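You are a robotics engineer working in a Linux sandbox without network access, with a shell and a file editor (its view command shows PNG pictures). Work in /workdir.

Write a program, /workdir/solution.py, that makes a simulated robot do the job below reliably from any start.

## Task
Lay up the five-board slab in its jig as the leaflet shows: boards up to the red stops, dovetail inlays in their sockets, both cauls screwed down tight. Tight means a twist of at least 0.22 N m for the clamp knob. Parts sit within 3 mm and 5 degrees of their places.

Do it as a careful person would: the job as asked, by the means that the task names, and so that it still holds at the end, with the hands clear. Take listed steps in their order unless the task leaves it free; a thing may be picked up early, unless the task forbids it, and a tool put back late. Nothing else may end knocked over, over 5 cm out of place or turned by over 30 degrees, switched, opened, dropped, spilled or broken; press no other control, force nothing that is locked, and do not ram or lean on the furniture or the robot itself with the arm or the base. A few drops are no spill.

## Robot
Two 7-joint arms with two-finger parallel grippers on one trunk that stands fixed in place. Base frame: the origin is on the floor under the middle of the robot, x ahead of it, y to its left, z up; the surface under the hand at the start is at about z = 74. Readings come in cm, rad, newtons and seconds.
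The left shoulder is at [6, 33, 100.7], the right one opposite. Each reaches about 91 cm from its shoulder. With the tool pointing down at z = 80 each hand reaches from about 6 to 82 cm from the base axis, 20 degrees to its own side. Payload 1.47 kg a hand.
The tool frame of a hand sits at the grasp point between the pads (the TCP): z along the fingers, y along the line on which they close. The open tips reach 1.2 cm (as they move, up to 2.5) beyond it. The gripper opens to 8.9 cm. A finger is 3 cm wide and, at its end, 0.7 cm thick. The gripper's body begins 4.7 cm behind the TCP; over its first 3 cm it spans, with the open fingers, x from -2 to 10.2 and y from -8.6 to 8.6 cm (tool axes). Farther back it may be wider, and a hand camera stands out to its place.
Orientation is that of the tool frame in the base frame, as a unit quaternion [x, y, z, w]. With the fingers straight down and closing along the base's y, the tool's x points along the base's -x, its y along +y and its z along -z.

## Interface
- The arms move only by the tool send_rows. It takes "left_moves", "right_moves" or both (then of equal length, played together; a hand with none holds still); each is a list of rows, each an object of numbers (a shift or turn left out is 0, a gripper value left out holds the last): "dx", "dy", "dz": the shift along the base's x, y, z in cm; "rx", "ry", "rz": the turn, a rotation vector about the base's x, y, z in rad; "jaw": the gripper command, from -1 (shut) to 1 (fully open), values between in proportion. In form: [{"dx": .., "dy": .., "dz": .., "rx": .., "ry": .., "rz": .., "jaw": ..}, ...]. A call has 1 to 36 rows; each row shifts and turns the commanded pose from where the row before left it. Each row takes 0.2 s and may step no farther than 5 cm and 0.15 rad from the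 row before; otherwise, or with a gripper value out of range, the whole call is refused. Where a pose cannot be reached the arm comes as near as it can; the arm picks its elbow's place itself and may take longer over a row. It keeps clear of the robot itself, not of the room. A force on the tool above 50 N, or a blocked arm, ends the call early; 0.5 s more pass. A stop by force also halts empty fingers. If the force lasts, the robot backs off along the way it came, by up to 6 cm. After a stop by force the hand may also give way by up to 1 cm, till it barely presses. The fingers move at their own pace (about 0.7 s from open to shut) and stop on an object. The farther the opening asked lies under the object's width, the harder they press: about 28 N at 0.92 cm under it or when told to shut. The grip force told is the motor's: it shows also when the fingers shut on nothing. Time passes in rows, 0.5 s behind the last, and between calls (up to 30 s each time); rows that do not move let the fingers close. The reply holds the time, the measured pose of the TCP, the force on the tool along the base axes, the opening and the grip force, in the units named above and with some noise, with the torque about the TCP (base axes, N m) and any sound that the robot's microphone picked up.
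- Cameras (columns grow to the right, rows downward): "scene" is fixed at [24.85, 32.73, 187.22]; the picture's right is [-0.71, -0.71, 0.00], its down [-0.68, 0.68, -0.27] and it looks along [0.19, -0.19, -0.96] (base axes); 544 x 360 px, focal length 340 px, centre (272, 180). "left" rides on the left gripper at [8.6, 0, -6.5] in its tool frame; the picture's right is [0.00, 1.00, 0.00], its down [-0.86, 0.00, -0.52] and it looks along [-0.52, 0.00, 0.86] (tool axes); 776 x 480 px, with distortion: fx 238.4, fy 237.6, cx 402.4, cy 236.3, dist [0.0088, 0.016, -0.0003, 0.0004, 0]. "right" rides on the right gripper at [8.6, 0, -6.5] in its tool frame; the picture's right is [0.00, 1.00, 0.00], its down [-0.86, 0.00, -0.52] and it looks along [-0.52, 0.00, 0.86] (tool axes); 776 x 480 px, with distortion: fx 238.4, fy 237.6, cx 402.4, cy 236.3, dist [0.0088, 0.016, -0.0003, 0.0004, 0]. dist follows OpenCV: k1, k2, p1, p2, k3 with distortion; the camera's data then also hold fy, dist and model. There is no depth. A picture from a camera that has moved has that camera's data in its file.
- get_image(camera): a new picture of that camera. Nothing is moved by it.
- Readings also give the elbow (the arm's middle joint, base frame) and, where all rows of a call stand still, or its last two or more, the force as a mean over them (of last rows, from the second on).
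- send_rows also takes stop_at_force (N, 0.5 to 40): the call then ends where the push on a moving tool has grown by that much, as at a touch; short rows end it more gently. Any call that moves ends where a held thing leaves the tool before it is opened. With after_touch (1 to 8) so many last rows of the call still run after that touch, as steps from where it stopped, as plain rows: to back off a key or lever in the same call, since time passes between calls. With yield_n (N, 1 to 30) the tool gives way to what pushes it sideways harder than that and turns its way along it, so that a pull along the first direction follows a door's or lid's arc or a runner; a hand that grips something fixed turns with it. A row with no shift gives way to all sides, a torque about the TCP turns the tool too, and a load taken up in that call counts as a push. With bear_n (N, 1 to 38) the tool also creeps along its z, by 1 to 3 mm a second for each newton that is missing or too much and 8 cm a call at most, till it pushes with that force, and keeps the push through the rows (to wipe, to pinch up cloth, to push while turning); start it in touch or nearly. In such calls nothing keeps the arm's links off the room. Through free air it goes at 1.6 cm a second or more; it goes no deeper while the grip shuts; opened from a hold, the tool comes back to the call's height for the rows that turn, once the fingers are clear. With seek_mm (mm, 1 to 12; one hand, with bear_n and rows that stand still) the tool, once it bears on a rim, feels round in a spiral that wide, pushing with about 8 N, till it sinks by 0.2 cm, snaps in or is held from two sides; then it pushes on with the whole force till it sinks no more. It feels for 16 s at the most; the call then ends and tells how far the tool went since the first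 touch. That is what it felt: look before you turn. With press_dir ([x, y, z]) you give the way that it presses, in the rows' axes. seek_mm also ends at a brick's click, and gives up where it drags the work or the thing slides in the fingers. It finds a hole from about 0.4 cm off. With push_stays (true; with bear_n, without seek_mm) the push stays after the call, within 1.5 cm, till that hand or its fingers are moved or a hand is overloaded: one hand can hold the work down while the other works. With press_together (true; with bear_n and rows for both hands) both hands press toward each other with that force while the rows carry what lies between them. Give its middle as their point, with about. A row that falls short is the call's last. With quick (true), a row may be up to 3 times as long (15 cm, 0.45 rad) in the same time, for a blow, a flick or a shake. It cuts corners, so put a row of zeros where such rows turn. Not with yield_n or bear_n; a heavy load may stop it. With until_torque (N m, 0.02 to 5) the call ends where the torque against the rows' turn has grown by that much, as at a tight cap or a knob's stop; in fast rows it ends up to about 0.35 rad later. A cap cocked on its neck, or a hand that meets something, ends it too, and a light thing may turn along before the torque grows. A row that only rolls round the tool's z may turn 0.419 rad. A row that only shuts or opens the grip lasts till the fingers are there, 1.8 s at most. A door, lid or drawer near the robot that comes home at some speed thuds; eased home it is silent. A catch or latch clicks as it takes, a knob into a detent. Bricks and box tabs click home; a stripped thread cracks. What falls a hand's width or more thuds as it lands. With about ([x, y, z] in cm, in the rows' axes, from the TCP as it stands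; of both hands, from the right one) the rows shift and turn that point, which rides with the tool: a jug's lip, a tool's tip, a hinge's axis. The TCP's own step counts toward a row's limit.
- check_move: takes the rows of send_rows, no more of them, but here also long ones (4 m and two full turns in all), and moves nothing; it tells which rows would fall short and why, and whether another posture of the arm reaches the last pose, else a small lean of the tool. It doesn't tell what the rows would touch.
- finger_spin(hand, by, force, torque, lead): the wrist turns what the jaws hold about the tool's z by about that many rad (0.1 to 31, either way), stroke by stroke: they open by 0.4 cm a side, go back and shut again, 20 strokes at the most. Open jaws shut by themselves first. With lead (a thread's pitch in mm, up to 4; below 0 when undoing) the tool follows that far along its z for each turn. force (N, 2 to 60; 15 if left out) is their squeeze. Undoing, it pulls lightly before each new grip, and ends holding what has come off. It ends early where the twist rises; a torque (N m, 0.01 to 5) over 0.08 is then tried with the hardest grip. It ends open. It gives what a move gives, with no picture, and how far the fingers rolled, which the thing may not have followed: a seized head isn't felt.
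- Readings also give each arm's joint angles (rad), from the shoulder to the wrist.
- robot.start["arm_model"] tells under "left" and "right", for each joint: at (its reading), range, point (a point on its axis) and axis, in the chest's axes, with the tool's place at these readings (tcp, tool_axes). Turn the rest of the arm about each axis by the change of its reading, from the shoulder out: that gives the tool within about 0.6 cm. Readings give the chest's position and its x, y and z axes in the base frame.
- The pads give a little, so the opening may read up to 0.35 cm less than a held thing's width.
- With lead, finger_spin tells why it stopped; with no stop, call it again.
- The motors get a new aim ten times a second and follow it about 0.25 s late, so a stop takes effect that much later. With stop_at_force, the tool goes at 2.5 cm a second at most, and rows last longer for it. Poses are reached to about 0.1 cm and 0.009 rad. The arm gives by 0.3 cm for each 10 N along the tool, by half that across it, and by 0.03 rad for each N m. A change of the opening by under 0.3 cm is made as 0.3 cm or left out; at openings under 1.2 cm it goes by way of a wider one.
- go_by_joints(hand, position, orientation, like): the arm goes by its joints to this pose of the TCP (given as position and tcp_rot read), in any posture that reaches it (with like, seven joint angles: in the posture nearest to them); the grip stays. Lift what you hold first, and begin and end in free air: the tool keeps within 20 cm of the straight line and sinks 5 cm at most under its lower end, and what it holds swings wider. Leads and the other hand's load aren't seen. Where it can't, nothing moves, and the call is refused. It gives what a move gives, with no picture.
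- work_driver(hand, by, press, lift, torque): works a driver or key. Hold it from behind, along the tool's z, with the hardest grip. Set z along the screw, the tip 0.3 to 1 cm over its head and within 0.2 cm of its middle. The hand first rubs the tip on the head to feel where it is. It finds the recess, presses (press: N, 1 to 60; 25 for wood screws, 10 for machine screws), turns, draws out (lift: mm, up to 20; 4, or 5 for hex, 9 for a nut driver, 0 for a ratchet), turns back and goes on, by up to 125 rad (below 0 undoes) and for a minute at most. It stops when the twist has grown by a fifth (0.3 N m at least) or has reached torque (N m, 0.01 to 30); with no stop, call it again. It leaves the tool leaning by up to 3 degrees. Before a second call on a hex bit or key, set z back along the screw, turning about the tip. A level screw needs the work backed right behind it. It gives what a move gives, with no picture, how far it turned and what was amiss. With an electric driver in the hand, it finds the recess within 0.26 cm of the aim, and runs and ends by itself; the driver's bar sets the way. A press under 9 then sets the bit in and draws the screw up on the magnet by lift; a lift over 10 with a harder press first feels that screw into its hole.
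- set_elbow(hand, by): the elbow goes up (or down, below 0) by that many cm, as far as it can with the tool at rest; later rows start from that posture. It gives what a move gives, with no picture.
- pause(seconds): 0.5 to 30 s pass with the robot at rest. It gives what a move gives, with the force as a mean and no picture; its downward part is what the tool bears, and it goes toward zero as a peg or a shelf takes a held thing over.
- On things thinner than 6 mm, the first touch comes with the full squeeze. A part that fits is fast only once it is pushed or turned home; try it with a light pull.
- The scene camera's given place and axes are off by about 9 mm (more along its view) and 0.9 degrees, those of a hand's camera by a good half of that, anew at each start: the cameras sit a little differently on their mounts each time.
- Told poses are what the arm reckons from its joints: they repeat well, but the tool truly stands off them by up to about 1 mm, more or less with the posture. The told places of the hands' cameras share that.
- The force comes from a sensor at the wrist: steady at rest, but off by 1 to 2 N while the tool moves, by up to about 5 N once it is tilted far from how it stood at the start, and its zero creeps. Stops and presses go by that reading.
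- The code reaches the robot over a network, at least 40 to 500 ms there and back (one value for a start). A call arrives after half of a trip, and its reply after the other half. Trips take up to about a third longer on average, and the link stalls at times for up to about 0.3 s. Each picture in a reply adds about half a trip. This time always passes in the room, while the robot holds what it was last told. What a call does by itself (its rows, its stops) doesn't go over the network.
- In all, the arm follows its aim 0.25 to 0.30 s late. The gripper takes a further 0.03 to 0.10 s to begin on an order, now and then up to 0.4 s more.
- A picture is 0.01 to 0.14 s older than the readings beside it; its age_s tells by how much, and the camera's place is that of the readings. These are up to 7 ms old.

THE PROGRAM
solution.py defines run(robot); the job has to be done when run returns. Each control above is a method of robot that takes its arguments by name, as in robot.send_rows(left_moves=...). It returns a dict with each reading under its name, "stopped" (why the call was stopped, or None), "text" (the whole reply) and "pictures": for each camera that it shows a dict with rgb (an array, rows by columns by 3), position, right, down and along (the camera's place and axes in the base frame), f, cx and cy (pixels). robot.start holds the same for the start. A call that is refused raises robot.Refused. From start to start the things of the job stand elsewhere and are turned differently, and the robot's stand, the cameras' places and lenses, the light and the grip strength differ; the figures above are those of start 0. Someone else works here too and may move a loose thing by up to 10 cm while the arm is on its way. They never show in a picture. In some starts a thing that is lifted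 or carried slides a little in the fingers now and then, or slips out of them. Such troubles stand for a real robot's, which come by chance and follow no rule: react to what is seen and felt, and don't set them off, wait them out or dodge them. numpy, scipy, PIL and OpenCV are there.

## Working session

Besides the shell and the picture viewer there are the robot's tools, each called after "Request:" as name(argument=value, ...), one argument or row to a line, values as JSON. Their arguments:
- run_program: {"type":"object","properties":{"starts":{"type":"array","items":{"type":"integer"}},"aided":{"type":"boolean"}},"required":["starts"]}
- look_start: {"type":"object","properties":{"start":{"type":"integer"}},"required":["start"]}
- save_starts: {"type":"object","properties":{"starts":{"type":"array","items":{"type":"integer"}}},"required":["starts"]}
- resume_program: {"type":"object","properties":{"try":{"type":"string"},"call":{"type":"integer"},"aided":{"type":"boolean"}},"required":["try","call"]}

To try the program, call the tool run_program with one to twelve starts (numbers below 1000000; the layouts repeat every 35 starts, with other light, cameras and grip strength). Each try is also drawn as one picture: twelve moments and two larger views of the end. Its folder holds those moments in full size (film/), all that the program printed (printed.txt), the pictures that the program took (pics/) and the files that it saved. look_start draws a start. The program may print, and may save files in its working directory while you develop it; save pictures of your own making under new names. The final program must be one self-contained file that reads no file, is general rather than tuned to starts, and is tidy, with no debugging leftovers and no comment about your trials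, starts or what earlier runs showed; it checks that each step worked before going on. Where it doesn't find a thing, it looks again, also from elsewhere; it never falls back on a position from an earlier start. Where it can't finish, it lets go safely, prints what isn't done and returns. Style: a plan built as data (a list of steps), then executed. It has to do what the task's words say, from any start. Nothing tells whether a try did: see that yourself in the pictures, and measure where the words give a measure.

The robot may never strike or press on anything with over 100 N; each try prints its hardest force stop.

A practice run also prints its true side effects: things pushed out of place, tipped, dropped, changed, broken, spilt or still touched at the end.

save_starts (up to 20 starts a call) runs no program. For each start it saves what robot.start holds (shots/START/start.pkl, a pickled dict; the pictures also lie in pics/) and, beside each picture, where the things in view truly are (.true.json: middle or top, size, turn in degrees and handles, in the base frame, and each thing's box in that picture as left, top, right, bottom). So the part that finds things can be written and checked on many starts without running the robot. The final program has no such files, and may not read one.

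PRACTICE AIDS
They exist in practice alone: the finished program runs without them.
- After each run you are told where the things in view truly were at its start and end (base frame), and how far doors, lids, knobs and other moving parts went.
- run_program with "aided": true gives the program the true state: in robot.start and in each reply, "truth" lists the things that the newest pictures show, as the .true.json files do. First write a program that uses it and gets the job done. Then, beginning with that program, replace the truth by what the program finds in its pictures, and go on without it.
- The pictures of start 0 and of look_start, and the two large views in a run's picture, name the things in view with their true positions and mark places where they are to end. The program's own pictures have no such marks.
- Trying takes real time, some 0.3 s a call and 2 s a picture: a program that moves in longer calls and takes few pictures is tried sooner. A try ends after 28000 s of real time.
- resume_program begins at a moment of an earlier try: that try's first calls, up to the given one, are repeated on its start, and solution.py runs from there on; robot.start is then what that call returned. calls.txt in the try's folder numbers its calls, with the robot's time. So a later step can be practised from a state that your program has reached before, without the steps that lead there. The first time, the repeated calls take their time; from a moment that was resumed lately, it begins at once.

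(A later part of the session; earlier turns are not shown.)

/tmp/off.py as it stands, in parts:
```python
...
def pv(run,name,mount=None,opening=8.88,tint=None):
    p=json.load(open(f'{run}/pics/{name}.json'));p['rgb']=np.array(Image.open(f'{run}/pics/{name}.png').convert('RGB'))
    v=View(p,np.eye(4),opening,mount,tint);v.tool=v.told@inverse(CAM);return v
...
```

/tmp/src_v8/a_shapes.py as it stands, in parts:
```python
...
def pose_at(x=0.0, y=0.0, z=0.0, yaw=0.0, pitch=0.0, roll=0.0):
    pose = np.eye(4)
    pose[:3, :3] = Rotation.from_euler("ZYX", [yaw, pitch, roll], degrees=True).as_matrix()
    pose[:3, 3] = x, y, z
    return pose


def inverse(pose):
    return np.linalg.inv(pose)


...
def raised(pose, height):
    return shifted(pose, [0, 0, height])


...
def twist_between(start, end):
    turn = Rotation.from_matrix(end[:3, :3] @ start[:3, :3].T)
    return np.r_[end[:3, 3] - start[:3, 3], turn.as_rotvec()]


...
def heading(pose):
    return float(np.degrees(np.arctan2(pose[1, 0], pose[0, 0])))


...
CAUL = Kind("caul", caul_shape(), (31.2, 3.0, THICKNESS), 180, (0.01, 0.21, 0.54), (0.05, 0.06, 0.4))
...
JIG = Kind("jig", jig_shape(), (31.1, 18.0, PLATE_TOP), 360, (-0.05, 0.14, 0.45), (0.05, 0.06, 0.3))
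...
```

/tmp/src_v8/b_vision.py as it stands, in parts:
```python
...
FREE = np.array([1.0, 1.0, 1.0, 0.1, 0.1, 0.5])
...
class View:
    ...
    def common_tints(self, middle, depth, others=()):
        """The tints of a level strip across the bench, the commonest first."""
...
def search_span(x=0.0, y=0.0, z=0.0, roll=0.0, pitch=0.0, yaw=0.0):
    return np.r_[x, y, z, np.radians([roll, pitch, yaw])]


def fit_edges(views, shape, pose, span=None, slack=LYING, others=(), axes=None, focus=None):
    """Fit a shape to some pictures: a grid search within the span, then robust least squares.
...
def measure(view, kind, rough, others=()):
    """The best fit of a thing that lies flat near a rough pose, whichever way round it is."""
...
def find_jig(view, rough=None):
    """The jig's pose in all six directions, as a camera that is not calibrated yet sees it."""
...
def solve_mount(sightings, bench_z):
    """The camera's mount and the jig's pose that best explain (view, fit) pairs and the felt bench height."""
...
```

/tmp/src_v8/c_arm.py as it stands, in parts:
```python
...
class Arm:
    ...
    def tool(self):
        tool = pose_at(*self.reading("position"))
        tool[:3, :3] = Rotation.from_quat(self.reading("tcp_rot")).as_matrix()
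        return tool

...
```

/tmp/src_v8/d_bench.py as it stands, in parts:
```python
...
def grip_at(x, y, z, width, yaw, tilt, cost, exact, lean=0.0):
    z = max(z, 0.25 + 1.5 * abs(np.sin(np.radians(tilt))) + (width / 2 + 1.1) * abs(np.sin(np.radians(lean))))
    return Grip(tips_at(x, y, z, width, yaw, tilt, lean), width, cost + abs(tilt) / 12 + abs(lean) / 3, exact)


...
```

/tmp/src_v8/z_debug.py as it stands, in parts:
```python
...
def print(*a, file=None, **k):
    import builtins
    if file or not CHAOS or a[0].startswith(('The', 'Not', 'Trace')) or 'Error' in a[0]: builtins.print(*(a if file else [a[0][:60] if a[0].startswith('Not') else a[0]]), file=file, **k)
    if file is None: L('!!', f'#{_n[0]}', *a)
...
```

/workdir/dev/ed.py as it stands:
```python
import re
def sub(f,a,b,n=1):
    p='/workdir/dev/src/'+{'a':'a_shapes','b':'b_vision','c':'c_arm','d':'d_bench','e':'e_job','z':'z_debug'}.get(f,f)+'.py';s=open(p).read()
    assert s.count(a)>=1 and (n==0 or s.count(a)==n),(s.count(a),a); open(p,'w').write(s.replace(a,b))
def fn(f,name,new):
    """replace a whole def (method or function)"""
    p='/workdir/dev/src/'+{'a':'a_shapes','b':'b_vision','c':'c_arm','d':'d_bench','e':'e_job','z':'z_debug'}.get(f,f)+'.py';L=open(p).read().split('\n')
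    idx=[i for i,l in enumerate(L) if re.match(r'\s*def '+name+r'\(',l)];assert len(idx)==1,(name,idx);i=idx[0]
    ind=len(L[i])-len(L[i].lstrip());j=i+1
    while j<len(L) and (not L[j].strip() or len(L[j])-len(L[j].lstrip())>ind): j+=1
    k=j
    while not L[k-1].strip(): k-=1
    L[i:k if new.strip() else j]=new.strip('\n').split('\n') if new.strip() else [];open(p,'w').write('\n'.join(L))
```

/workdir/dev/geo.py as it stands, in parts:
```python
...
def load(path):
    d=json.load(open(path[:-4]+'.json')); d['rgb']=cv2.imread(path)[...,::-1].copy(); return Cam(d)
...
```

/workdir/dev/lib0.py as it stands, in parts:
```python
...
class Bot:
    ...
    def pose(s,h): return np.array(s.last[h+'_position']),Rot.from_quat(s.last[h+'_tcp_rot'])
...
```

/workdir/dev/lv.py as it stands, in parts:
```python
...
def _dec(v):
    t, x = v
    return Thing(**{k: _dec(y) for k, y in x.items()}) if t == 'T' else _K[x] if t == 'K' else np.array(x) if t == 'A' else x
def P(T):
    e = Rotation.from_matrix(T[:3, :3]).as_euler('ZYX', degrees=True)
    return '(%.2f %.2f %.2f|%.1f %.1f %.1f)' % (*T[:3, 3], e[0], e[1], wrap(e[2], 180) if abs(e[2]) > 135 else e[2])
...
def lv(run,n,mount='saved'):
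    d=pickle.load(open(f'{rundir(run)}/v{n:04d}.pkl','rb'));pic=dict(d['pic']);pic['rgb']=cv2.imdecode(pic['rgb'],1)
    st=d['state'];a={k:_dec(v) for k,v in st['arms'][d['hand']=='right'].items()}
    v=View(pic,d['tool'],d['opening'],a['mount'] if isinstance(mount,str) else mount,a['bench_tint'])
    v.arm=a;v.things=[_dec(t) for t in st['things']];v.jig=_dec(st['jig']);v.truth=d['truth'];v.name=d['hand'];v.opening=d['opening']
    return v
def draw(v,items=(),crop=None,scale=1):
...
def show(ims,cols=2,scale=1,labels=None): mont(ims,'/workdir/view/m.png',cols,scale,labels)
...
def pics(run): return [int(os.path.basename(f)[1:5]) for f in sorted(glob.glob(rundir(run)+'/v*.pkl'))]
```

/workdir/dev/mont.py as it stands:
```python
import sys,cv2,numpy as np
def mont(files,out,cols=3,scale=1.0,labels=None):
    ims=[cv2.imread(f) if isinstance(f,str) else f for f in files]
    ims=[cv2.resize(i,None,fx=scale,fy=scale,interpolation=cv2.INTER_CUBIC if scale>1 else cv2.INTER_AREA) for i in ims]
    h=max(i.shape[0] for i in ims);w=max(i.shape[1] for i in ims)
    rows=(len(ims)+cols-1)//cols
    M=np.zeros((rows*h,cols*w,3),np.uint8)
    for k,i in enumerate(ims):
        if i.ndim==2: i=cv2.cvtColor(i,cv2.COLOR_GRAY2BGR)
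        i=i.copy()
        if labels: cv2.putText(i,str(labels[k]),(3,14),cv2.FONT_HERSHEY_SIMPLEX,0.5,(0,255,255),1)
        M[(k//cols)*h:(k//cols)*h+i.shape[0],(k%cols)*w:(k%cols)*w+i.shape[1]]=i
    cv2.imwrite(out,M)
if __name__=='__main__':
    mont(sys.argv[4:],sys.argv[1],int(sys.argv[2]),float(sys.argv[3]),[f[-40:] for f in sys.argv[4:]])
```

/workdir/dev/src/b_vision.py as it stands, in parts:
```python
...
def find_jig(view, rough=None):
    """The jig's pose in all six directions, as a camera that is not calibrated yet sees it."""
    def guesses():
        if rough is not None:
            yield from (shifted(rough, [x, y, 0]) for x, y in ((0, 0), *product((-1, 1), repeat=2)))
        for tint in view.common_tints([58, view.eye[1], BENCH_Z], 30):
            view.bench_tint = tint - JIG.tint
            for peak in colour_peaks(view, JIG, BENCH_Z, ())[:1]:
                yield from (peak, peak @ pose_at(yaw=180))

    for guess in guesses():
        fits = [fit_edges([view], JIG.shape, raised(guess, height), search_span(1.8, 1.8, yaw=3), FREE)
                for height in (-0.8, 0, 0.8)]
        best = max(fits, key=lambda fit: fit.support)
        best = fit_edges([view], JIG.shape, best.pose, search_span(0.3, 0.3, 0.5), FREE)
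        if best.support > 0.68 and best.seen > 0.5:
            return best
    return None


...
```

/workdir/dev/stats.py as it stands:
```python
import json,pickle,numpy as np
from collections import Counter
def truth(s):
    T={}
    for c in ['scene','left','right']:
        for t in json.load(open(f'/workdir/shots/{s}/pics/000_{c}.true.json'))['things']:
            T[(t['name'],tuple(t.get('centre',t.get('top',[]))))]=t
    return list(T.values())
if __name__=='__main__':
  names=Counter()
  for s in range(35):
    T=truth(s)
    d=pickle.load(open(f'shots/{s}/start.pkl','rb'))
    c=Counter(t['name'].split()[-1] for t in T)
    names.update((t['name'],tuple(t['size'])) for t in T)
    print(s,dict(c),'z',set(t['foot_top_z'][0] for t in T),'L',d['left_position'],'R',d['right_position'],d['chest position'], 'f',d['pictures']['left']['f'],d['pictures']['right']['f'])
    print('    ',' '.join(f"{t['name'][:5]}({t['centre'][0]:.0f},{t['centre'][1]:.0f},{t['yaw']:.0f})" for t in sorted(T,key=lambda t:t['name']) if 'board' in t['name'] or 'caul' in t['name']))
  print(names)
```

View /workdir/runs/029_start184/film.png

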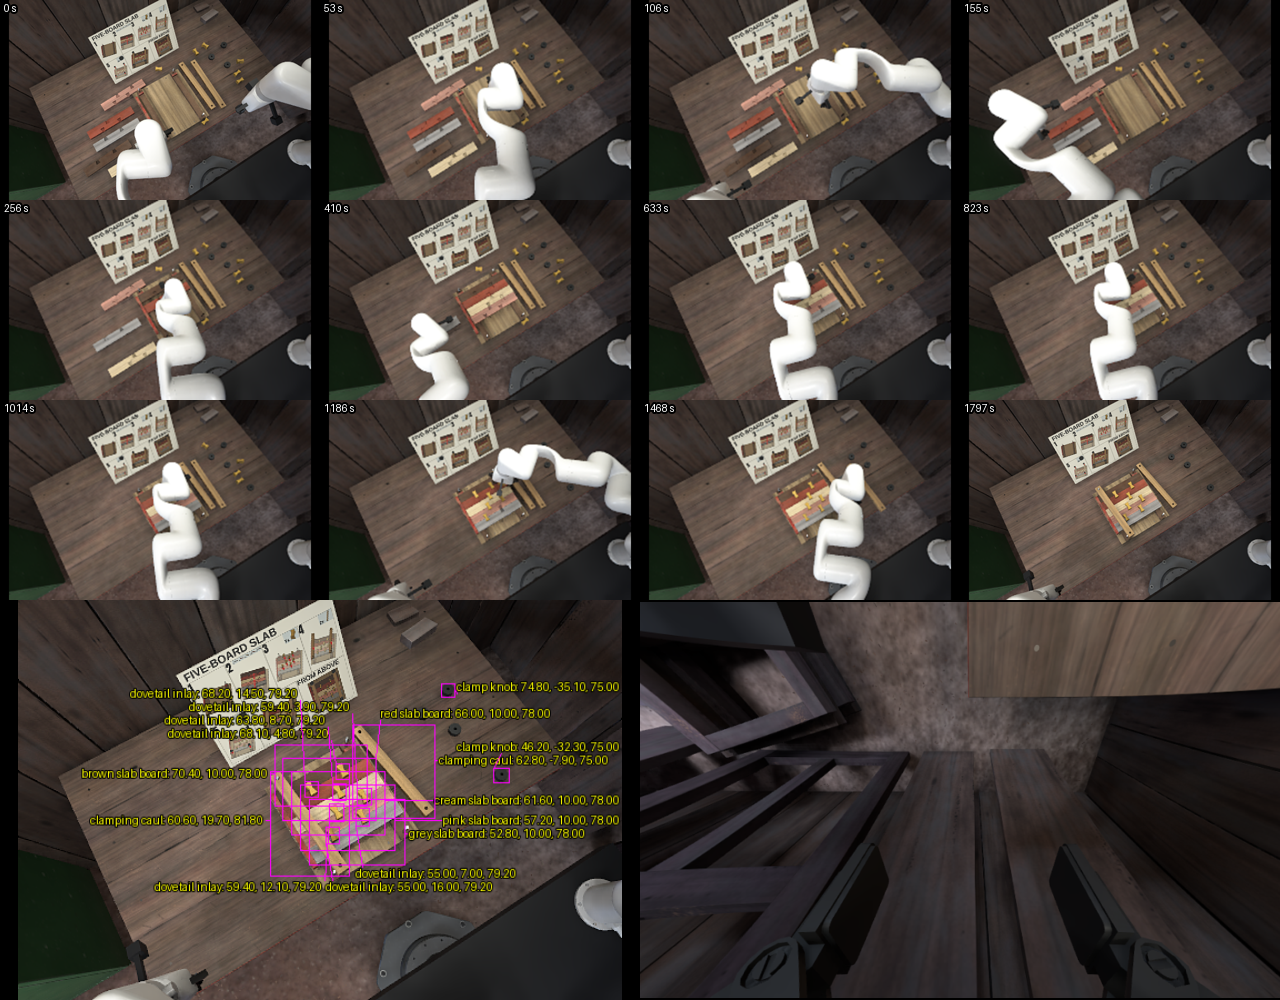

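```bash
cd /workdir && ls runs/029_start184/pics/*.png | xargs -n1 basename | sort -n | tr '\n' ' ' | sed 's/.png//g; s/_left/L/g; s/_right/R/g' | cut -c1-1200; cat > /tmp/a.py <<'E'
SKIP=1
exec(open('/workdir/dev/off.py').read())
run='runs/029_start184'
names=sorted((os.path.basename(f)[:-4] for f in glob.glob(run+'/pics/*.png')),key=lambda n:int(n.split('_')[0]))[3:]
N={int(n.split('_')[0]):n for n in names}
sel=[800,829,914,917,934,941]
show([draw(pv(run,N[n])) for n in sel],cols=3,scale=0.66,labels=[str(s) for s in sel])
E
OMP_NUM_THREADS=1 python3 /tmp/a.py
```

```text
000L 000R 000_scene 006L 010L 013L 017L 024L 028L 032L 039L 043L 047L 060R 063R 067R 082L 088R 092R 097L 100L 104L 108L 114L 118L 133L 136L 139L 144L 149L 153L 167L 171L 175L 180L 184L 198L 201L 205L 211L 220L 224L 229L 233L 247L 250L 254L 260L 263L 277L 307R 312L 316L 328L 332L 338L 355L 372L 390L 406L 424L 436L 439L 442L 445L 448L 452L 455L 459L 465L 473L 479L 488L 494L 503L 510L 516L 523L 531L 539L 547L 551L 555L 566L 570L 577L 597L 601R 606R 618L 622L 628L 648L 673L 693L 698R 702R 708R 724R 728R 732R 738R 748R 752R 756R 763R 772R 776R 780R 791R 795R 802R 815R 843R 848L 852L 857L 868L 871L 875L 878L 882L 887L 898L 901L 904L 908L 912L 917L 928L 931L 934L 937L 941L 946L 958L 961L 964L 967L 974L 977L 990L 994L 1002L 1012L 1015L 1018L 1021L 1037L 1040L 1043L 1047L 1051L 1056L 1067L 1070L 1073L 1076L 1083L 1095L 1098L 1101L 1104L 1120L 1123L 1126L 1129L Traceback (most recent call last):
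  File "/tmp/a.py", line 7, in <module>
    show([draw(pv(run,N[n])) for n in sel],cols=3,scale=0.66,labels=[str(s) for s in sel])
                      ~^^^
KeyError: 800
```

View /workdir/view/m.png

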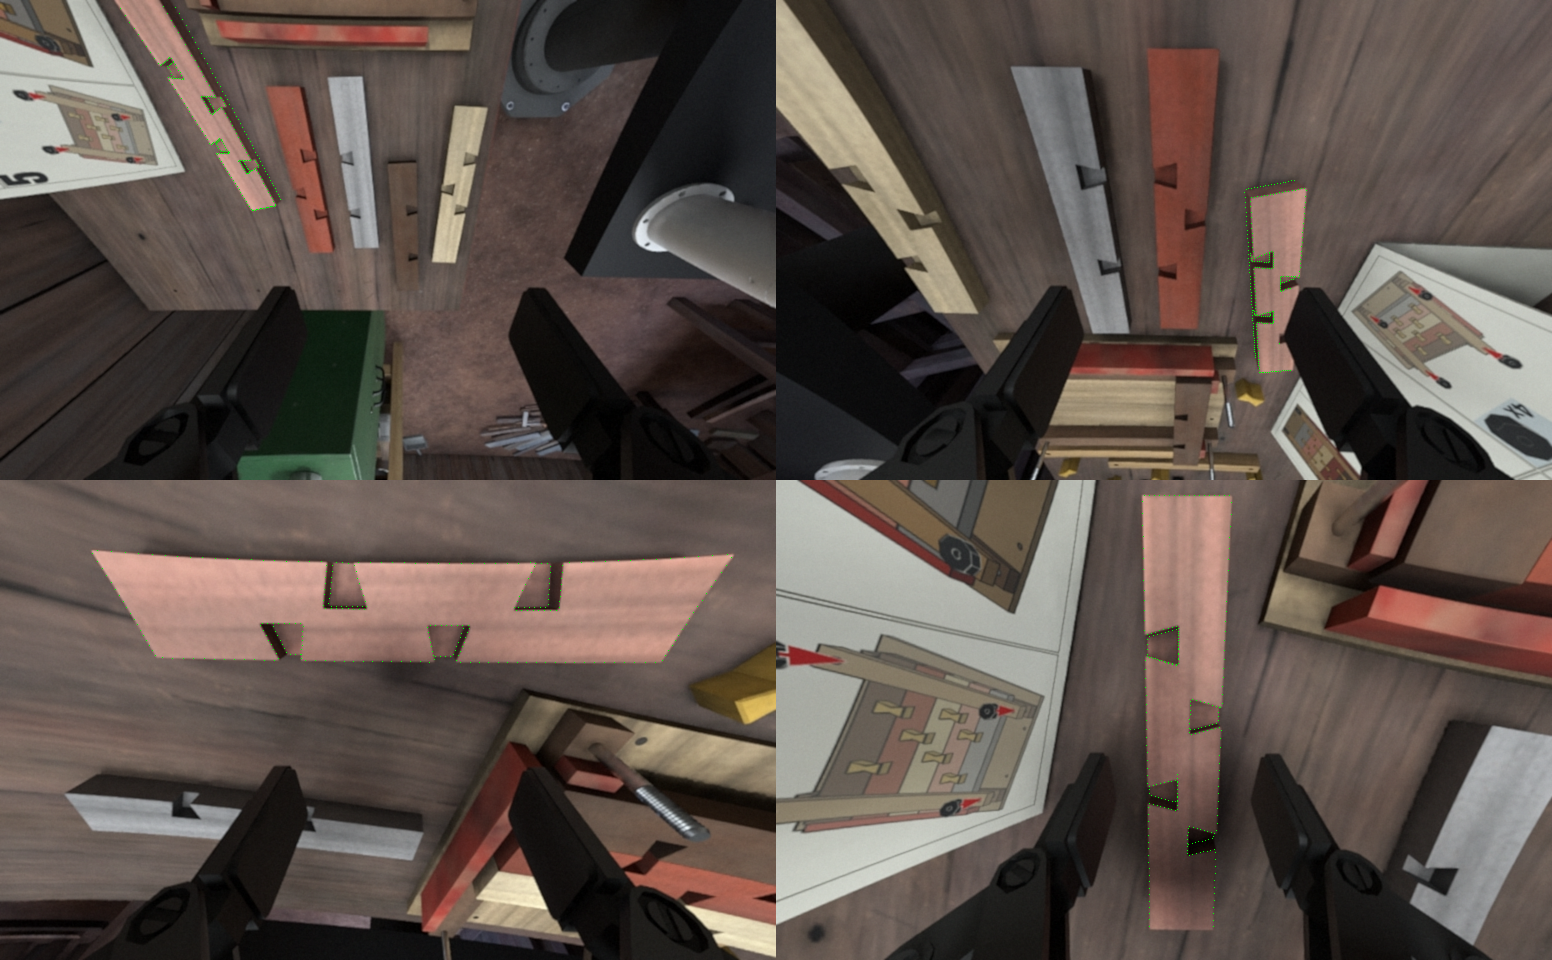

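```bash
cd /workdir && cat > /tmp/a.py <<'E'
SKIP=1
exec(open('/workdir/dev/off.py').read())
run='runs/029_start184'
names=sorted((os.path.basename(f)[:-4] for f in glob.glob(run+'/pics/*.png')),key=lambda n:int(n.split('_')[0]))[3:]
N={int(n.split('_')[0]):n for n in names}
f=find_jig(pv(run,N[6]));print(P(f.pose),f.support);jig=pose_at(*f.pose[:2,3],74,heading(f.pose))
ims=[]
for ns in ((10,13,17),(24,28,32),(39,43,47),(60,63,67)):
    S=[(v,find_jig(v,jig)) for v in (pv(run,N[n]) for n in ns)]
    for n,(v,f) in zip(ns,S): print(n,f and (P(f.pose),round(f.support,2),round(f.seen,2)))
    if all(f for v,f in S):
        m,j,mis=solve_mount(S,74.0);print('mount',P(m),'jig',P(j),mis)
        if ns[0]==39: ML=m;ims=[draw(v,[(JIG.shape,f.pose)]) for v,f in S]
ims+=[draw(pv(run,N[n])) for n in (857,977,994)]
show(ims,cols=3,scale=0.7)
E
OMP_NUM_THREADS=1 python3 /tmp/a.py
```

```text
(59.80 9.76 75.41|-0.2 0.1 -0.8) 0.8427358607563697
10 ('(59.90 9.98 75.41|-0.2 0.1 -0.6)', np.float64(0.88), np.float64(0.78))
13 ('(60.43 10.52 75.39|-0.2 0.7 0.3)', np.float64(0.88), np.float64(0.8))
17 None
24 ('(59.91 9.99 75.39|-0.2 0.1 -0.7)', np.float64(0.88), np.float64(0.78))
28 ('(60.45 10.52 75.41|-0.2 0.7 0.3)', np.float64(0.88), np.float64(0.79))
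32 ('(61.01 9.97 75.40|-0.2 -0.2 0.6)', np.float64(0.88), np.float64(0.87))
mount (0.44 -0.40 1.27|0.0 0.2 0.6) jig (60.47 9.98 74.00|-0.1 0.0 0.0) 0.4257975160503592
39 ('(59.92 9.97 75.41|-0.2 0.2 -0.8)', np.float64(0.89), np.float64(0.78))
43 ('(60.43 10.53 75.39|-0.2 0.6 0.3)', np.float64(0.89), np.float64(0.79))
47 ('(61.01 9.97 75.43|-0.2 -0.2 0.8)', np.float64(0.88), np.float64(0.87))
mount (0.41 -0.37 1.29|-0.1 0.3 0.7) jig (60.47 9.97 74.00|0.0 0.0 0.0) 0.3753229419764218
60 ('(60.64 9.66 74.61|0.0 -0.1 0.0)', np.float64(0.83), np.float64(0.82))
63 ('(60.82 9.95 74.58|-0.1 -0.3 -0.1)', np.float64(0.87), np.float64(0.79))
67 ('(60.26 10.37 74.57|-0.0 -0.1 0.1)', np.float64(0.82), np.float64(0.78))
mount (0.12 -0.05 0.66|-0.1 0.1 -0.1) jig (60.45 10.03 74.00|0.1 0.0 0.0) 0.490540352102722
```

View /workdir/view/m.png

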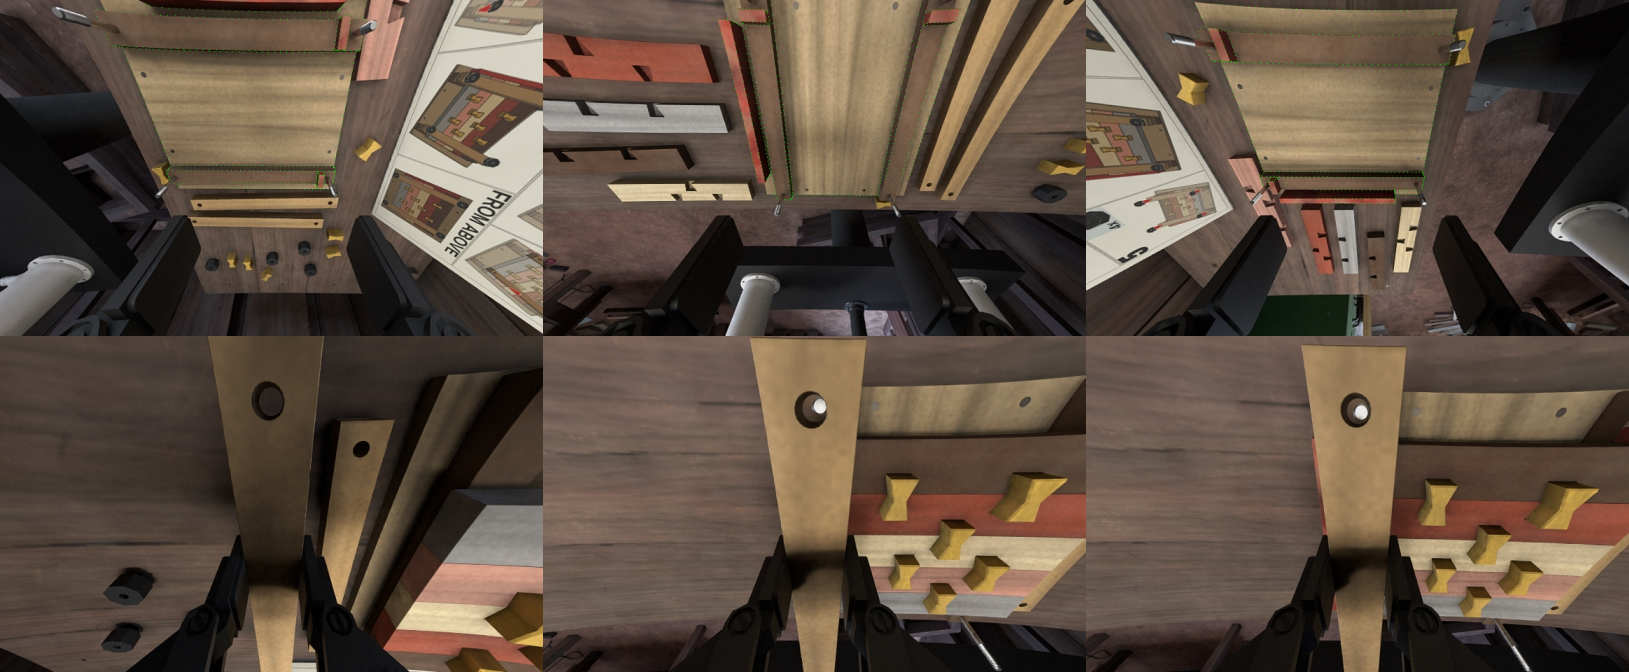

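```bash
cd /workdir && cat > /tmp/b.py <<'E'
SKIP=1
exec(open('/workdir/dev/off.py').read())
run='runs/029_start184'
names=sorted((os.path.basename(f)[:-4] for f in glob.glob(run+'/pics/*.png')),key=lambda n:int(n.split('_')[0]))[3:]
N={int(n.split('_')[0]):n for n in names}
jig=pose_at(60.4,10,74)
S=[(v,find_jig(v,pose_at(59.8,9.76,74))) for v in (pv(run,N[n]) for n in (39,43,47))]
ML,jig,mis=solve_mount(S,74.0)
E
cat > /tmp/a.py <<'E'
exec(open('/tmp/b.py').read())
for n in (104,108,114,316,328,332,338,355,372,852,857,882,887,912,917,941,946,967,974,977,990,994,1002): print(n,P(pv(run,N[n]).tool))
g=grip_at(5.7,0,0.3,3.0,0,0,0,True);print(P(g.tool))
ims=[]
for look,n in ((848,857),(878,887),(908,917),(937,946)):
    v=pv(run,N[look],ML);v.bench_tint=v.common_tints(jig[:3,3],19)[0]
    fs=[measure(v,CAUL,pose_at(62.5,-8.1,74,1)),measure(v,CAUL,pose_at(60.1,-13.8,74,-1))];print([(P(f.pose),round(f.support,2)) for f in fs])
    v=pv(run,N[n],ML,2.9);tool=v.tool
    c=min(fs,key=lambda f:abs(f.pose[1,3]-tool[1,3])).pose
    guess=raised(c,4.5);print(' guess',P(inverse(tool)@guess))
    for wide in (.4,1,2):
        f=fit_edges([v],CAUL.shape,guess,search_span(x=.6*wide,y=.2,z=.5*wide,pitch=5*wide),np.array([0.5, 0.1, 0.3, 0.015, 0.15, 0.015]),axes=tool[:3,:3]);print('  ',n,wide,P(inverse(tool)@f.pose),round(f.support,2),round(f.seen,2))
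        if wide==.4: ims.append(draw(v,[(CAUL.shape,f.pose),(CAUL.shape,guess)],crop=(270,0,510,480),scale=2))
show(ims,cols=4,scale=0.8)
E
OMP_NUM_THREADS=1 python3 /tmp/a.py
```

```text
104 (52.71 53.20 88.57|94.5 0.3 0.1)
108 (52.99 50.83 81.22|94.5 -0.0 0.0)
114 (52.98 50.81 81.24|94.5 -0.0 0.0)
316 (80.80 4.96 81.65|-32.8 -29.7 0.0)
328 (65.93 8.15 87.79|-89.7 0.3 -0.1)
332 (66.19 -0.64 87.14|-88.8 0.3 -0.1)
338 (68.11 20.36 85.26|-89.4 0.3 -0.1)
355 (68.28 14.11 83.24|-88.9 0.2 -0.0)
372 (68.18 14.33 83.19|-88.4 0.3 -0.1)
852 (54.34 -13.79 81.30|180.0 0.2 0.5)
857 (54.35 -13.76 81.31|180.0 0.1 0.1)
882 (56.73 -8.37 81.27|-177.1 0.2 -0.2)
887 (56.68 -8.39 81.23|-177.6 0.1 -0.2)
912 (54.57 -13.85 81.19|-178.5 0.2 0.0)
917 (54.64 -13.87 81.17|-179.0 0.0 -0.1)
941 (56.69 -8.45 81.38|-176.2 0.1 -0.2)
946 (56.68 -8.50 81.36|-176.2 0.3 0.1)
967 (45.75 -18.20 92.50|-177.4 0.2 -0.0)
974 (47.58 -21.12 81.22|-177.4 0.2 0.0)
977 (66.14 20.62 86.22|0.0 -2.1 0.1)
990 (66.46 20.32 83.90|1.6 -1.9 -0.1)
994 (66.43 20.34 86.11|1.7 -2.0 -0.2)
1002 (66.38 20.23 84.62|1.4 0.0 -0.0)
(5.70 0.00 2.74|0.0 0.0 0.0)
[('(62.41 -8.09 74.00|1.4 -0.0 0.0)', np.float64(0.96)), ('(60.07 -13.87 73.99|-1.4 0.0 -0.0)', np.float64(0.92))]
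 guess (-5.71 -0.11 2.82|-178.6 -0.1 0.1)
   857 0.4 (-5.84 0.10 2.55|-178.6 -2.4 0.1) 0.27 0.46
   857 1 (-5.58 0.12 2.38|-178.6 -4.1 0.0) 0.35 0.46
   857 2 (-5.48 -0.29 3.70|-178.6 -4.3 0.1) 0.33 0.84
[('(62.44 -8.12 73.99|1.4 0.0 0.0)', np.float64(0.98)), ('(60.06 -13.79 73.98|-0.1 0.0 0.0)', np.float64(0.96))]
 guess (-5.77 0.02 2.74|-179.0 -0.1 -0.2)
   887 0.4 (-5.81 -0.01 2.66|-179.3 -1.7 -0.3) 0.45 0.41
   887 1 (-5.48 0.03 2.52|-179.0 -2.4 -0.2) 0.41 0.42
   887 2 (-5.48 0.04 2.52|-179.0 -2.4 -0.2) 0.41 0.42
[('(62.44 -8.14 74.00|2.6 0.0 0.0)', np.float64(0.96)), ('(60.02 -13.82 73.99|-0.2 0.0 -0.0)', np.float64(0.91))]
 guess (-5.37 -0.04 2.68|-178.8 -0.1 -0.1)
   917 0.4 (-5.39 0.07 2.44|-178.8 -2.9 -0.1) 0.4 0.44
   917 1 (-5.43 0.08 2.41|-178.8 -2.9 -0.0) 0.35 0.44
   917 2 (-5.29 -0.22 3.36|-178.9 -2.9 0.0) 0.73 0.54
[('(62.44 -8.13 73.99|2.7 0.0 -0.0)', np.float64(0.98)), ('(60.07 -13.74 73.98|1.0 0.0 0.0)', np.float64(0.95))]
 guess (-5.76 -0.01 2.89|-178.8 -0.3 0.1)
   946 0.4 (-5.75 0.07 2.56|-178.9 -2.6 -0.0) 0.35 0.44
   946 1 (-5.04 0.10 2.47|-178.8 -2.9 0.0) 0.37 0.44
   946 2 (-5.36 0.09 2.48|-178.8 -3.1 0.1) 0.44 0.45
```

View /workdir/view/m.png

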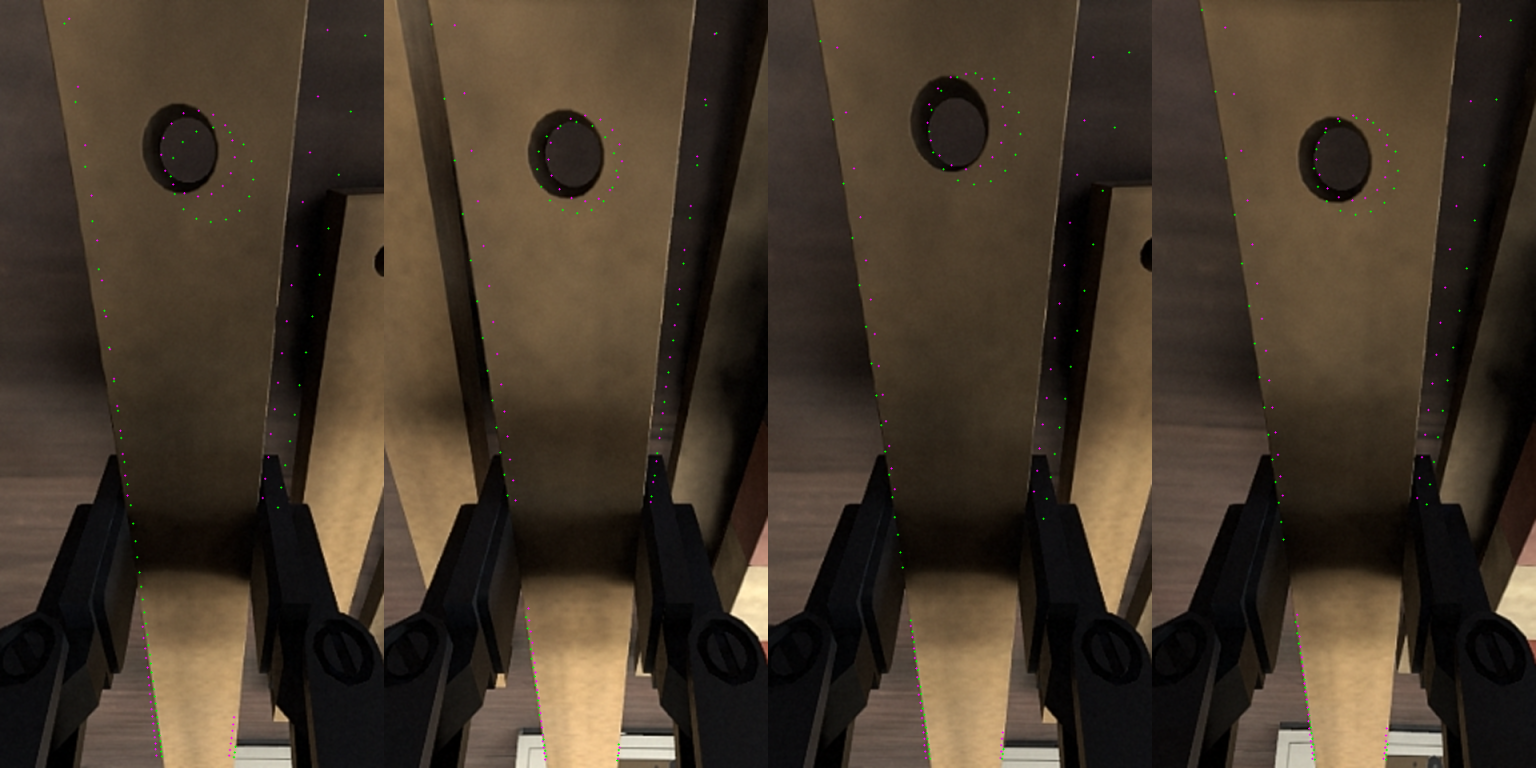

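```bash
cd /workdir && cat > /tmp/a.py <<'E'
exec(open('/tmp/b.py').read())
rng=np.random.default_rng(0)
V=[pv(run,N[n]) for n in (39,43,47)]
for i in range(14):
    g=pose_at(59.8+rng.normal(0,.05),9.76+rng.normal(0,.05),74,-.2+rng.normal(0,.1))
    S=[(v,find_jig(v,g)) for v in V]
    if all(f for v,f in S):
        m,j,mis=solve_mount(S,74.0);print(P(m),P(j),round(mis,2),[round(float(f.support),2) for v,f in S],[P(f.pose) for v,f in S if f.support<.85])
    else: print([bool(f) for v,f in S])
E
OMP_NUM_THREADS=1 python3 /tmp/a.py; grep -h solve_mount runs/0{14,15,16,17,18,19,2}*/log.txt | sed 's/np.float64//g' | awk '{for(i=1;i<=NF;i++) if($i=="misfit") print $(i+1), $0}' | sort -n | cut -c1-150 | awk '{a[NR]=$0} END{print NR; print a[1]; print a[int(NR/2)]; for(i=NR-9;i<=NR;i++) print a[i]}'; grep -h solve_mount runs/0{14,15,16,17,18,19,2}*/log.txt | grep -o 'sup .*' | tr -d 'sup[],' | tr ' ' '\n' | sort -n | grep . | head -12 | tr '\n' ' '
```

```text
[True, False, True]
(0.35 -0.39 1.28|-0.4 0.5 0.8) (60.46 9.97 74.00|0.5 0.0 0.0) 0.37 [0.89, 0.73, 0.88] ['(60.37 10.53 75.41|-0.2 0.7 0.4)']
(0.34 -0.39 1.28|-0.5 0.6 0.8) (60.46 9.97 74.00|0.5 0.0 0.0) 0.37 [0.89, 0.7, 0.88] ['(60.36 10.53 75.41|-0.2 0.7 0.4)']
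(0.41 -0.37 1.29|-0.1 0.3 0.7) (60.47 9.97 74.00|0.1 0.0 0.0) 0.38 [0.89, 0.88, 0.88] []
(0.41 -0.37 1.29|-0.1 0.3 0.7) (60.47 9.97 74.00|0.0 0.0 0.0) 0.38 [0.89, 0.89, 0.88] []
(0.41 -0.37 1.29|-0.1 0.3 0.7) (60.47 9.97 74.00|0.0 0.0 0.0) 0.38 [0.89, 0.89, 0.88] []
(0.41 -0.37 1.29|-0.1 0.3 0.7) (60.47 9.97 74.00|0.0 0.0 0.0) 0.38 [0.89, 0.88, 0.88] []
(0.41 -0.37 1.29|-0.1 0.3 0.7) (60.47 9.97 74.00|0.0 0.0 0.0) 0.38 [0.89, 0.89, 0.88] []
(0.41 -0.37 1.29|-0.1 0.3 0.7) (60.47 9.97 74.00|0.0 0.0 0.0) 0.37 [0.89, 0.89, 0.88] []
(0.41 -0.37 1.29|-0.1 0.3 0.7) (60.47 9.97 74.00|0.0 0.0 0.0) 0.38 [0.89, 0.89, 0.88] []
(0.41 -0.37 1.29|-0.1 0.3 0.7) (60.47 9.97 74.00|0.0 0.0 0.0) 0.38 [0.89, 0.89, 0.88] []
(0.41 -0.37 1.29|-0.1 0.3 0.7) (60.47 9.97 74.00|0.0 0.0 0.0) 0.38 [0.89, 0.89, 0.88] []
(0.26 -0.48 1.23|-1.1 0.9 0.7) (60.45 9.97 74.00|1.2 0.0 0.0) 0.73 [0.89, 0.69, 0.88] ['(60.27 10.55 75.35|-0.3 0.3 0.2)']
(0.35 -0.38 1.28|-0.4 0.5 0.8) (60.46 9.97 74.00|0.4 0.0 0.0) 0.37 [0.89, 0.76, 0.88] ['(60.38 10.53 75.41|-0.2 0.7 0.4)']
88
0.18  > solve_mount (-0.22 -0.18 -0.21|-0.3 0.4 0.1) jig (60.50 15.09 74.02|0.3 0.0 0.0) misfit 0.18 sup [0.85, 0.87, 0.82]
0.39  > solve_mount (-0.31 0.37 -1.27|0.1 0.3 0.5) jig (60.54 0.12 74.06|0.0 0.0 0.0) misfit 0.39 sup [0.8, 0.86, 0.87]
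0.55  > solve_mount (0.25 0.50 1.38|0.0 -0.2 -0.2) jig (60.52 9.90 74.09|-0.0 0.0 0.0) misfit 0.55 sup [0.87, 0.9, 0.92]
0.58  > solve_mount (-0.42 0.06 0.23|-0.5 0.5 -0.1) jig (60.51 15.05 74.13|0.3 0.0 0.0) misfit 0.58 sup [0.84, 0.87, 0.82]
0.60  > solve_mount (-0.18 0.20 0.01|-0.7 0.6 -0.0) jig (45.58 9.88 74.04|0.2 0.0 0.0) misfit 0.60 sup [0.84, 0.9, 0.84]
0.61  > solve_mount (-0.18 0.06 -0.20|-0.6 0.3 0.0) jig (60.59 5.11 74.05|0.3 0.0 0.0) misfit 0.61 sup [0.83, 0.9, 0.82]
0.64  > solve_mount (-0.04 -0.04 -0.03|-0.6 0.0 0.6) jig (40.51 15.03 74.06|0.0 0.0 0.0) misfit 0.64 sup [0.87, 0.9, 0.86]
0.64  > solve_mount (0.17 0.31 0.19|0.4 0.4 0.5) jig (60.34 9.98 74.02|0.0 0.0 0.0) misfit 0.64 sup [0.84, 0.91, 0.85]
0.65  > solve_mount (0.23 -0.12 0.16|0.4 0.5 -0.4) jig (60.63 9.98 74.05|-0.3 0.0 0.0) misfit 0.65 sup [0.88, 0.89, 0.84]
0.67  > solve_mount (0.35 0.06 1.57|0.2 0.2 -0.5) jig (50.52 0.07 74.04|0.1 0.0 0.0) misfit 0.67 sup [0.86, 0.93, 0.78]
0.70  > solve_mount (-0.43 0.17 1.34|-0.7 0.2 -0.3) jig (60.58 14.94 74.07|0.6 0.0 0.0) misfit 0.70 sup [0.87, 0.91, 0.88]
0.77  > solve_mount (-0.70 -0.34 -1.09|0.3 -0.4 -0.3) jig (60.53 10.10 74.12|-0.0 0.0 0.0) misfit 0.77 sup [0.77, 0.82, 0.85]
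0.76 0.77 0.77 0.77 0.78 0.78 0.78 0.78 0.78 0.79 0.79 0.79 
```

```bash
cd /workdir && cat > /tmp/e.py <<'E'
exec(open('/workdir/dev/ed.py').read())
sub('b','''                for height in (-0.8, 0, 0.8)]
        best = max(fits, key=lambda fit: fit.support)
        best = fit_edges([view], JIG.shape, best.pose, search_span(0.3, 0.3, 0.5), FREE)
''','''                for height in np.linspace(-2.1, 2.1, 7)]
        for span in (search_span(0.6, 0.6, 0.6), search_span(0.3, 0.3, 0.5), search_span(0.3, 0.3, yaw=1), None, None):
            best = max(fits, key=lambda fit: fit.support)
            fits.append(fit_edges([view], JIG.shape, best.pose, span, FREE))
        best = max(fits, key=lambda fit: fit.support)
''')
E
cat > /tmp/cal.py <<'E'
SKIP=1
exec(open('/workdir/dev/off.py').read())
rng=np.random.default_rng(0);out=[]
for run in sorted(glob.glob('runs/02[4569]_*')):
    names=sorted((os.path.basename(f)[:-4] for f in glob.glob(run+'/pics/*.png')),key=lambda n:int(n.split('_')[0]))[3:]
    iR=next(i for i,n in enumerate(names) if 'right' in n)
    fs=[find_jig(pv(run,n)) for n in names[:1]]
    if not fs[0]: print(run,'no jig in first');continue
    jig=pose_at(*fs[0].pose[:2,3],74,heading(fs[0].pose))
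    for side,ns in (('L',names[iR-3:iR]),('R',names[iR:iR+3])):
        V=[pv(run,n) for n in ns];ys=[];sup=[]
        for i in range(3):
            g=jig@pose_at(*rng.normal(0,.1,2),0,rng.normal(0,.2))
            S=[(v,find_jig(v,g)) for v in V]
            if all(f for v,f in S):
                m,j,mis=solve_mount(S,74.03);ys.append(heading(j));sup.append(min(f.support for v,f in S));out.append((heading(j),sup[-1],mis))
            else: print(run,side,'not clear')
        if ys and (np.abs(ys).max()>.5 or np.ptp(ys)>.25): print(run,side,np.round(ys,2),np.round(sup,2))
        jig=j
o=np.array(out);print(len(o),'yaw mean/sd/max',o[:,0].mean(),o[:,0].std(),abs(o[:,0]).max(),'sup',np.sort(o[:,1])[:8],'mis',o[:,2].max())
E
export OMP_NUM_THREADS=1; (timeout 570 python3 /tmp/cal.py > /tmp/c_old.txt 2>&1 & sleep 8; python3 /tmp/e.py; timeout 560 python3 /tmp/cal.py > /tmp/c_new.txt 2>&1; wait); echo OLD; cat /tmp/c_old.txt; echo NEW; cat /tmp/c_new.txt
```

```text
OLD
runs/024_start101 R [ 0.23 -0.16  0.23] [0.8  0.78 0.8 ]
runs/024_start103 R [-0.58 -0.58 -0.57] [0.77 0.77 0.78]
runs/024_start91 L [-0.32  0.07 -0.32] [0.84 0.86 0.84]
runs/024_start92 R [-0.15  0.19  0.19] [0.78 0.77 0.77]
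runs/025_start123 R [0.39 0.06 0.39] [0.84 0.83 0.84]
runs/029_start177 L [ 0.16  0.16 -0.09] [0.88 0.88 0.83]
288 yaw mean/sd/max 0.05225229428414635 0.19819595194177628 0.5813052637627325 sup [0.75 0.75 0.75 0.76 0.76 0.76 0.76 0.76] mis 0.728366049884467
NEW
```

```bash
cd /workdir; sed -n '/^def find_jig/,/return None/p' dev/src/b_vision.py; sed -i "s/for run in sorted(glob.glob('runs\/02\[4569\]_\*')):/for run in sorted(glob.glob('runs\/02[4569]_*'))[int(sys.argv[1])::2]:/" /tmp/cal.py; export OMP_NUM_THREADS=1; (timeout 570 python3 -u /tmp/cal.py 0 > /tmp/c0.txt 2>&1 & timeout 570 python3 -u /tmp/cal.py 1 > /tmp/c1.txt 2>&1; wait); cat /tmp/c0.txt /tmp/c1.txt
```

```text
def find_jig(view, rough=None):
    """The jig's pose in all six directions, as a camera that is not calibrated yet sees it."""
    def guesses():
        if rough is not None:
            yield from (shifted(rough, [x, y, 0]) for x, y in ((0, 0), *product((-1, 1), repeat=2)))
        for tint in view.common_tints([58, view.eye[1], BENCH_Z], 30):
            view.bench_tint = tint - JIG.tint
            for peak in colour_peaks(view, JIG, BENCH_Z, ())[:1]:
                yield from (peak, peak @ pose_at(yaw=180))

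    for guess in guesses():
        fits = [fit_edges([view], JIG.shape, raised(guess, height), search_span(1.8, 1.8, yaw=3), FREE)
                for height in np.linspace(-2.1, 2.1, 7)]
        for span in (search_span(0.6, 0.6, 0.6), search_span(0.3, 0.3, 0.5), search_span(0.3, 0.3, yaw=1), None, None):
            best = max(fits, key=lambda fit: fit.support)
            fits.append(fit_edges([view], JIG.shape, best.pose, span, FREE))
        best = max(fits, key=lambda fit: fit.support)
        if best.support > 0.68 and best.seen > 0.5:
            return best
    return None
runs/024_start92 R [ 0.2  -0.14  0.2 ] [0.77 0.78 0.77]
runs/026_start103 R [ 0.2  -0.25  0.21] [0.81 0.78 0.81]
144 yaw mean/sd/max 0.05224379014942593 0.19729481791944045 0.45525359918166347 sup [0.77 0.77 0.78 0.78 0.79 0.79 0.79 0.79] mis 0.6580597360577536
runs/024_start103 R [-0.62 -0.64 -0.65] [0.78 0.79 0.79]
runs/024_start91 L [ 0.07 -0.44 -0.42] [0.86 0.86 0.86]
runs/026_start141 R [ 0.2  -0.15 -0.15] [0.84 0.83 0.83]
runs/029_start178 L [0.5  0.51 0.51] [0.83 0.83 0.83]
144 yaw mean/sd/max 0.0538810684140789 0.212222379168979 0.6498392636885819 sup [0.75 0.75 0.75 0.76 0.76 0.76 0.77 0.77] mis 0.7275643876568252
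```

```bash
cd /workdir && cat > /tmp/a.py <<'E'
exec(open('/workdir/dev/lv.py').read())
import collections
for R in sorted(glob.glob('/workdir/runs/026_*')):
    D=collections.defaultdict(list)
    for p in pics(R):
        st=pickle.load(open(f'{R}/v{p:04d}.pkl','rb'))
        a=st['state']['arms'][st['hand']=='right']
        if a['load'][0]!='T' or _dec(a['load']).kind.small: continue
        v=lv(R,p);k=v.arm['load'].kind;lp=v.arm['load_pose']
        f=fit_edges([v],k.shape,v.tool@lp,search_span(.3,.2,.2,pitch=2),np.array([.5,.3,.3,.015,.15,.1]),axes=v.tool[:3,:3])
        if f.support>.7:
            d=twist_between(lp,inverse(v.tool)@f.pose)
            D[v.name[0],round(heading(v.arm['jig']),2),k is CAUL].append((np.degrees(d[5]),d[1]-d[5]*lp[0,3]))
    for key,x in D.items():
        x=np.array(x);print(R[-8:],key,len(x),'yaw %.2f +- %.2f  y %.2f +- %.2f'%(x[:,0].mean(),x[:,0].std(),x[:,1].mean(),x[:,1].std()))
E
OMP_NUM_THREADS=1 python3 /tmp/a.py
```

```text
start103 ('l', 0.18, False) 10 yaw -0.02 +- 0.10  y -0.03 +- 0.03
start103 ('r', -0.14, True) 6 yaw 0.12 +- 0.11  y -0.01 +- 0.02
start132 ('l', 0.05, False) 10 yaw 0.03 +- 0.09  y -0.02 +- 0.07
start132 ('l', 0.05, True) 6 yaw -0.15 +- 0.07  y -0.02 +- 0.02
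start140 ('l', 0.15, False) 10 yaw -0.13 +- 0.09  y -0.01 +- 0.04
start140 ('l', 0.15, True) 6 yaw -0.20 +- 0.13  y 0.01 +- 0.01
start141 ('l', 0.21, False) 13 yaw -0.06 +- 0.14  y -0.01 +- 0.03
start141 ('l', 0.21, True) 7 yaw -0.08 +- 0.08  y 0.04 +- 0.01
start142 ('l', 0.35, False) 6 yaw -0.05 +- 0.19  y -0.04 +- 0.01
start144 ('r', 0.05, False) 4 yaw 0.03 +- 0.03  y 0.04 +- 0.01
start144 ('l', 0.07, False) 6 yaw -0.09 +- 0.09  y -0.01 +- 0.05
start144 ('r', 0.05, True) 3 yaw -0.14 +- 0.12  y -0.04 +- 0.02
start144 ('l', 0.07, True) 3 yaw -0.05 +- 0.06  y 0.07 +- 0.01
start145 ('l', 0.23, False) 10 yaw -0.12 +- 0.14  y 0.02 +- 0.04
start145 ('l', 0.23, True) 6 yaw -0.08 +- 0.04  y -0.02 +- 0.01
start148 ('l', 0.18, False) 10 yaw -0.02 +- 0.11  y 0.03 +- 0.01
start148 ('l', 0.18, True) 6 yaw 0.05 +- 0.09  y 0.05 +- 0.04
start151 ('l', 0.05, False) 10 yaw 0.01 +- 0.10  y -0.03 +- 0.02
start151 ('r', 0.1, True) 6 yaw -0.06 +- 0.04  y -0.03 +- 0.06
start160 ('l', 0.33, False) 10 yaw -0.10 +- 0.11  y -0.02 +- 0.08
start160 ('l', 0.33, True) 3 yaw -0.04 +- 0.07  y 0.02 +- 0.02
start160 ('r', -0.12, True) 3 yaw 0.21 +- 0.03  y -0.03 +- 0.01
start164 ('l', 0.21, False) 8 yaw -0.29 +- 0.07  y -0.02 +- 0.04
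start165 ('l', 0.07, False) 10 yaw -0.02 +- 0.07  y -0.07 +- 0.03
start165 ('r', 0.06, True) 6 yaw -0.02 +- 0.05  y 0.04 +- 0.02
```

```bash
cd /workdir && cat > /tmp/a.py <<'E'
exec(open('/tmp/b.py').read())
rng=np.random.default_rng(int(sys.argv[1]))
if sys.argv[1]=='0':
  ys=[]
  for ns in ((10,13,17),(24,28,32),(39,43,47)):
    V=[pv(run,N[n]) for n in ns]
    for i in range(24):
        g=pose_at(59.8+rng.normal(0,.2),9.76+rng.normal(0,.2),74-rng.uniform(0,1),-.2+rng.normal(0,.3))
        S=[(v,find_jig(v,g)) for v in V]
        ys.append((heading(solve_mount(S,74.0)[1]),min(f.support for v,f in S)) if all(f for v,f in S) else (9,0))
  ys=np.array(ys);print(np.sort(ys[:,0])[[0,1,-3,-2,-1]],np.sort(ys[:,1])[:4])
else:
  ys=[]
  for run in sorted(glob.glob('runs/02[4569]_*')):
    names=sorted((os.path.basename(f)[:-4] for f in glob.glob(run+'/pics/*.png')),key=lambda n:int(n.split('_')[0]))[3:]
    iR=next(i for i,n in enumerate(names) if 'right' in n)
    f=find_jig(pv(run,names[0]))
    for ns in (names[iR-3:iR],names[iR:iR+3]):
        g=pose_at(*(f.pose[:2,3]+rng.normal(0,.4,2)),74+rng.normal(0,.6),rng.normal(0,.5))
        S=[(v,find_jig(v,g)) for v in (pv(run,n) for n in ns)]
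        ys.append((heading(solve_mount(S,74.0)[1]),min(f.support for v,f in S)) if all(f for v,f in S) else (9,0))
  ys=np.array(ys);print(np.sort(ys[:,0])[[0,1,-3,-2,-1]],np.sort(ys[:,1])[:4])
E
export OMP_NUM_THREADS=1; (timeout 570 python3 -u /tmp/a.py 0 > /tmp/c0.txt 2>&1 & timeout 570 python3 -u /tmp/a.py 1 > /tmp/c1.txt 2>&1; wait); cat /tmp/c0.txt /tmp/c1.txt
```

```text
[-0.07 -0.05  0.09  0.1   0.12] [0.86 0.86 0.86 0.86]
[-0.42 -0.41  0.37  0.43  0.46] [0.75 0.76 0.77 0.77]
```

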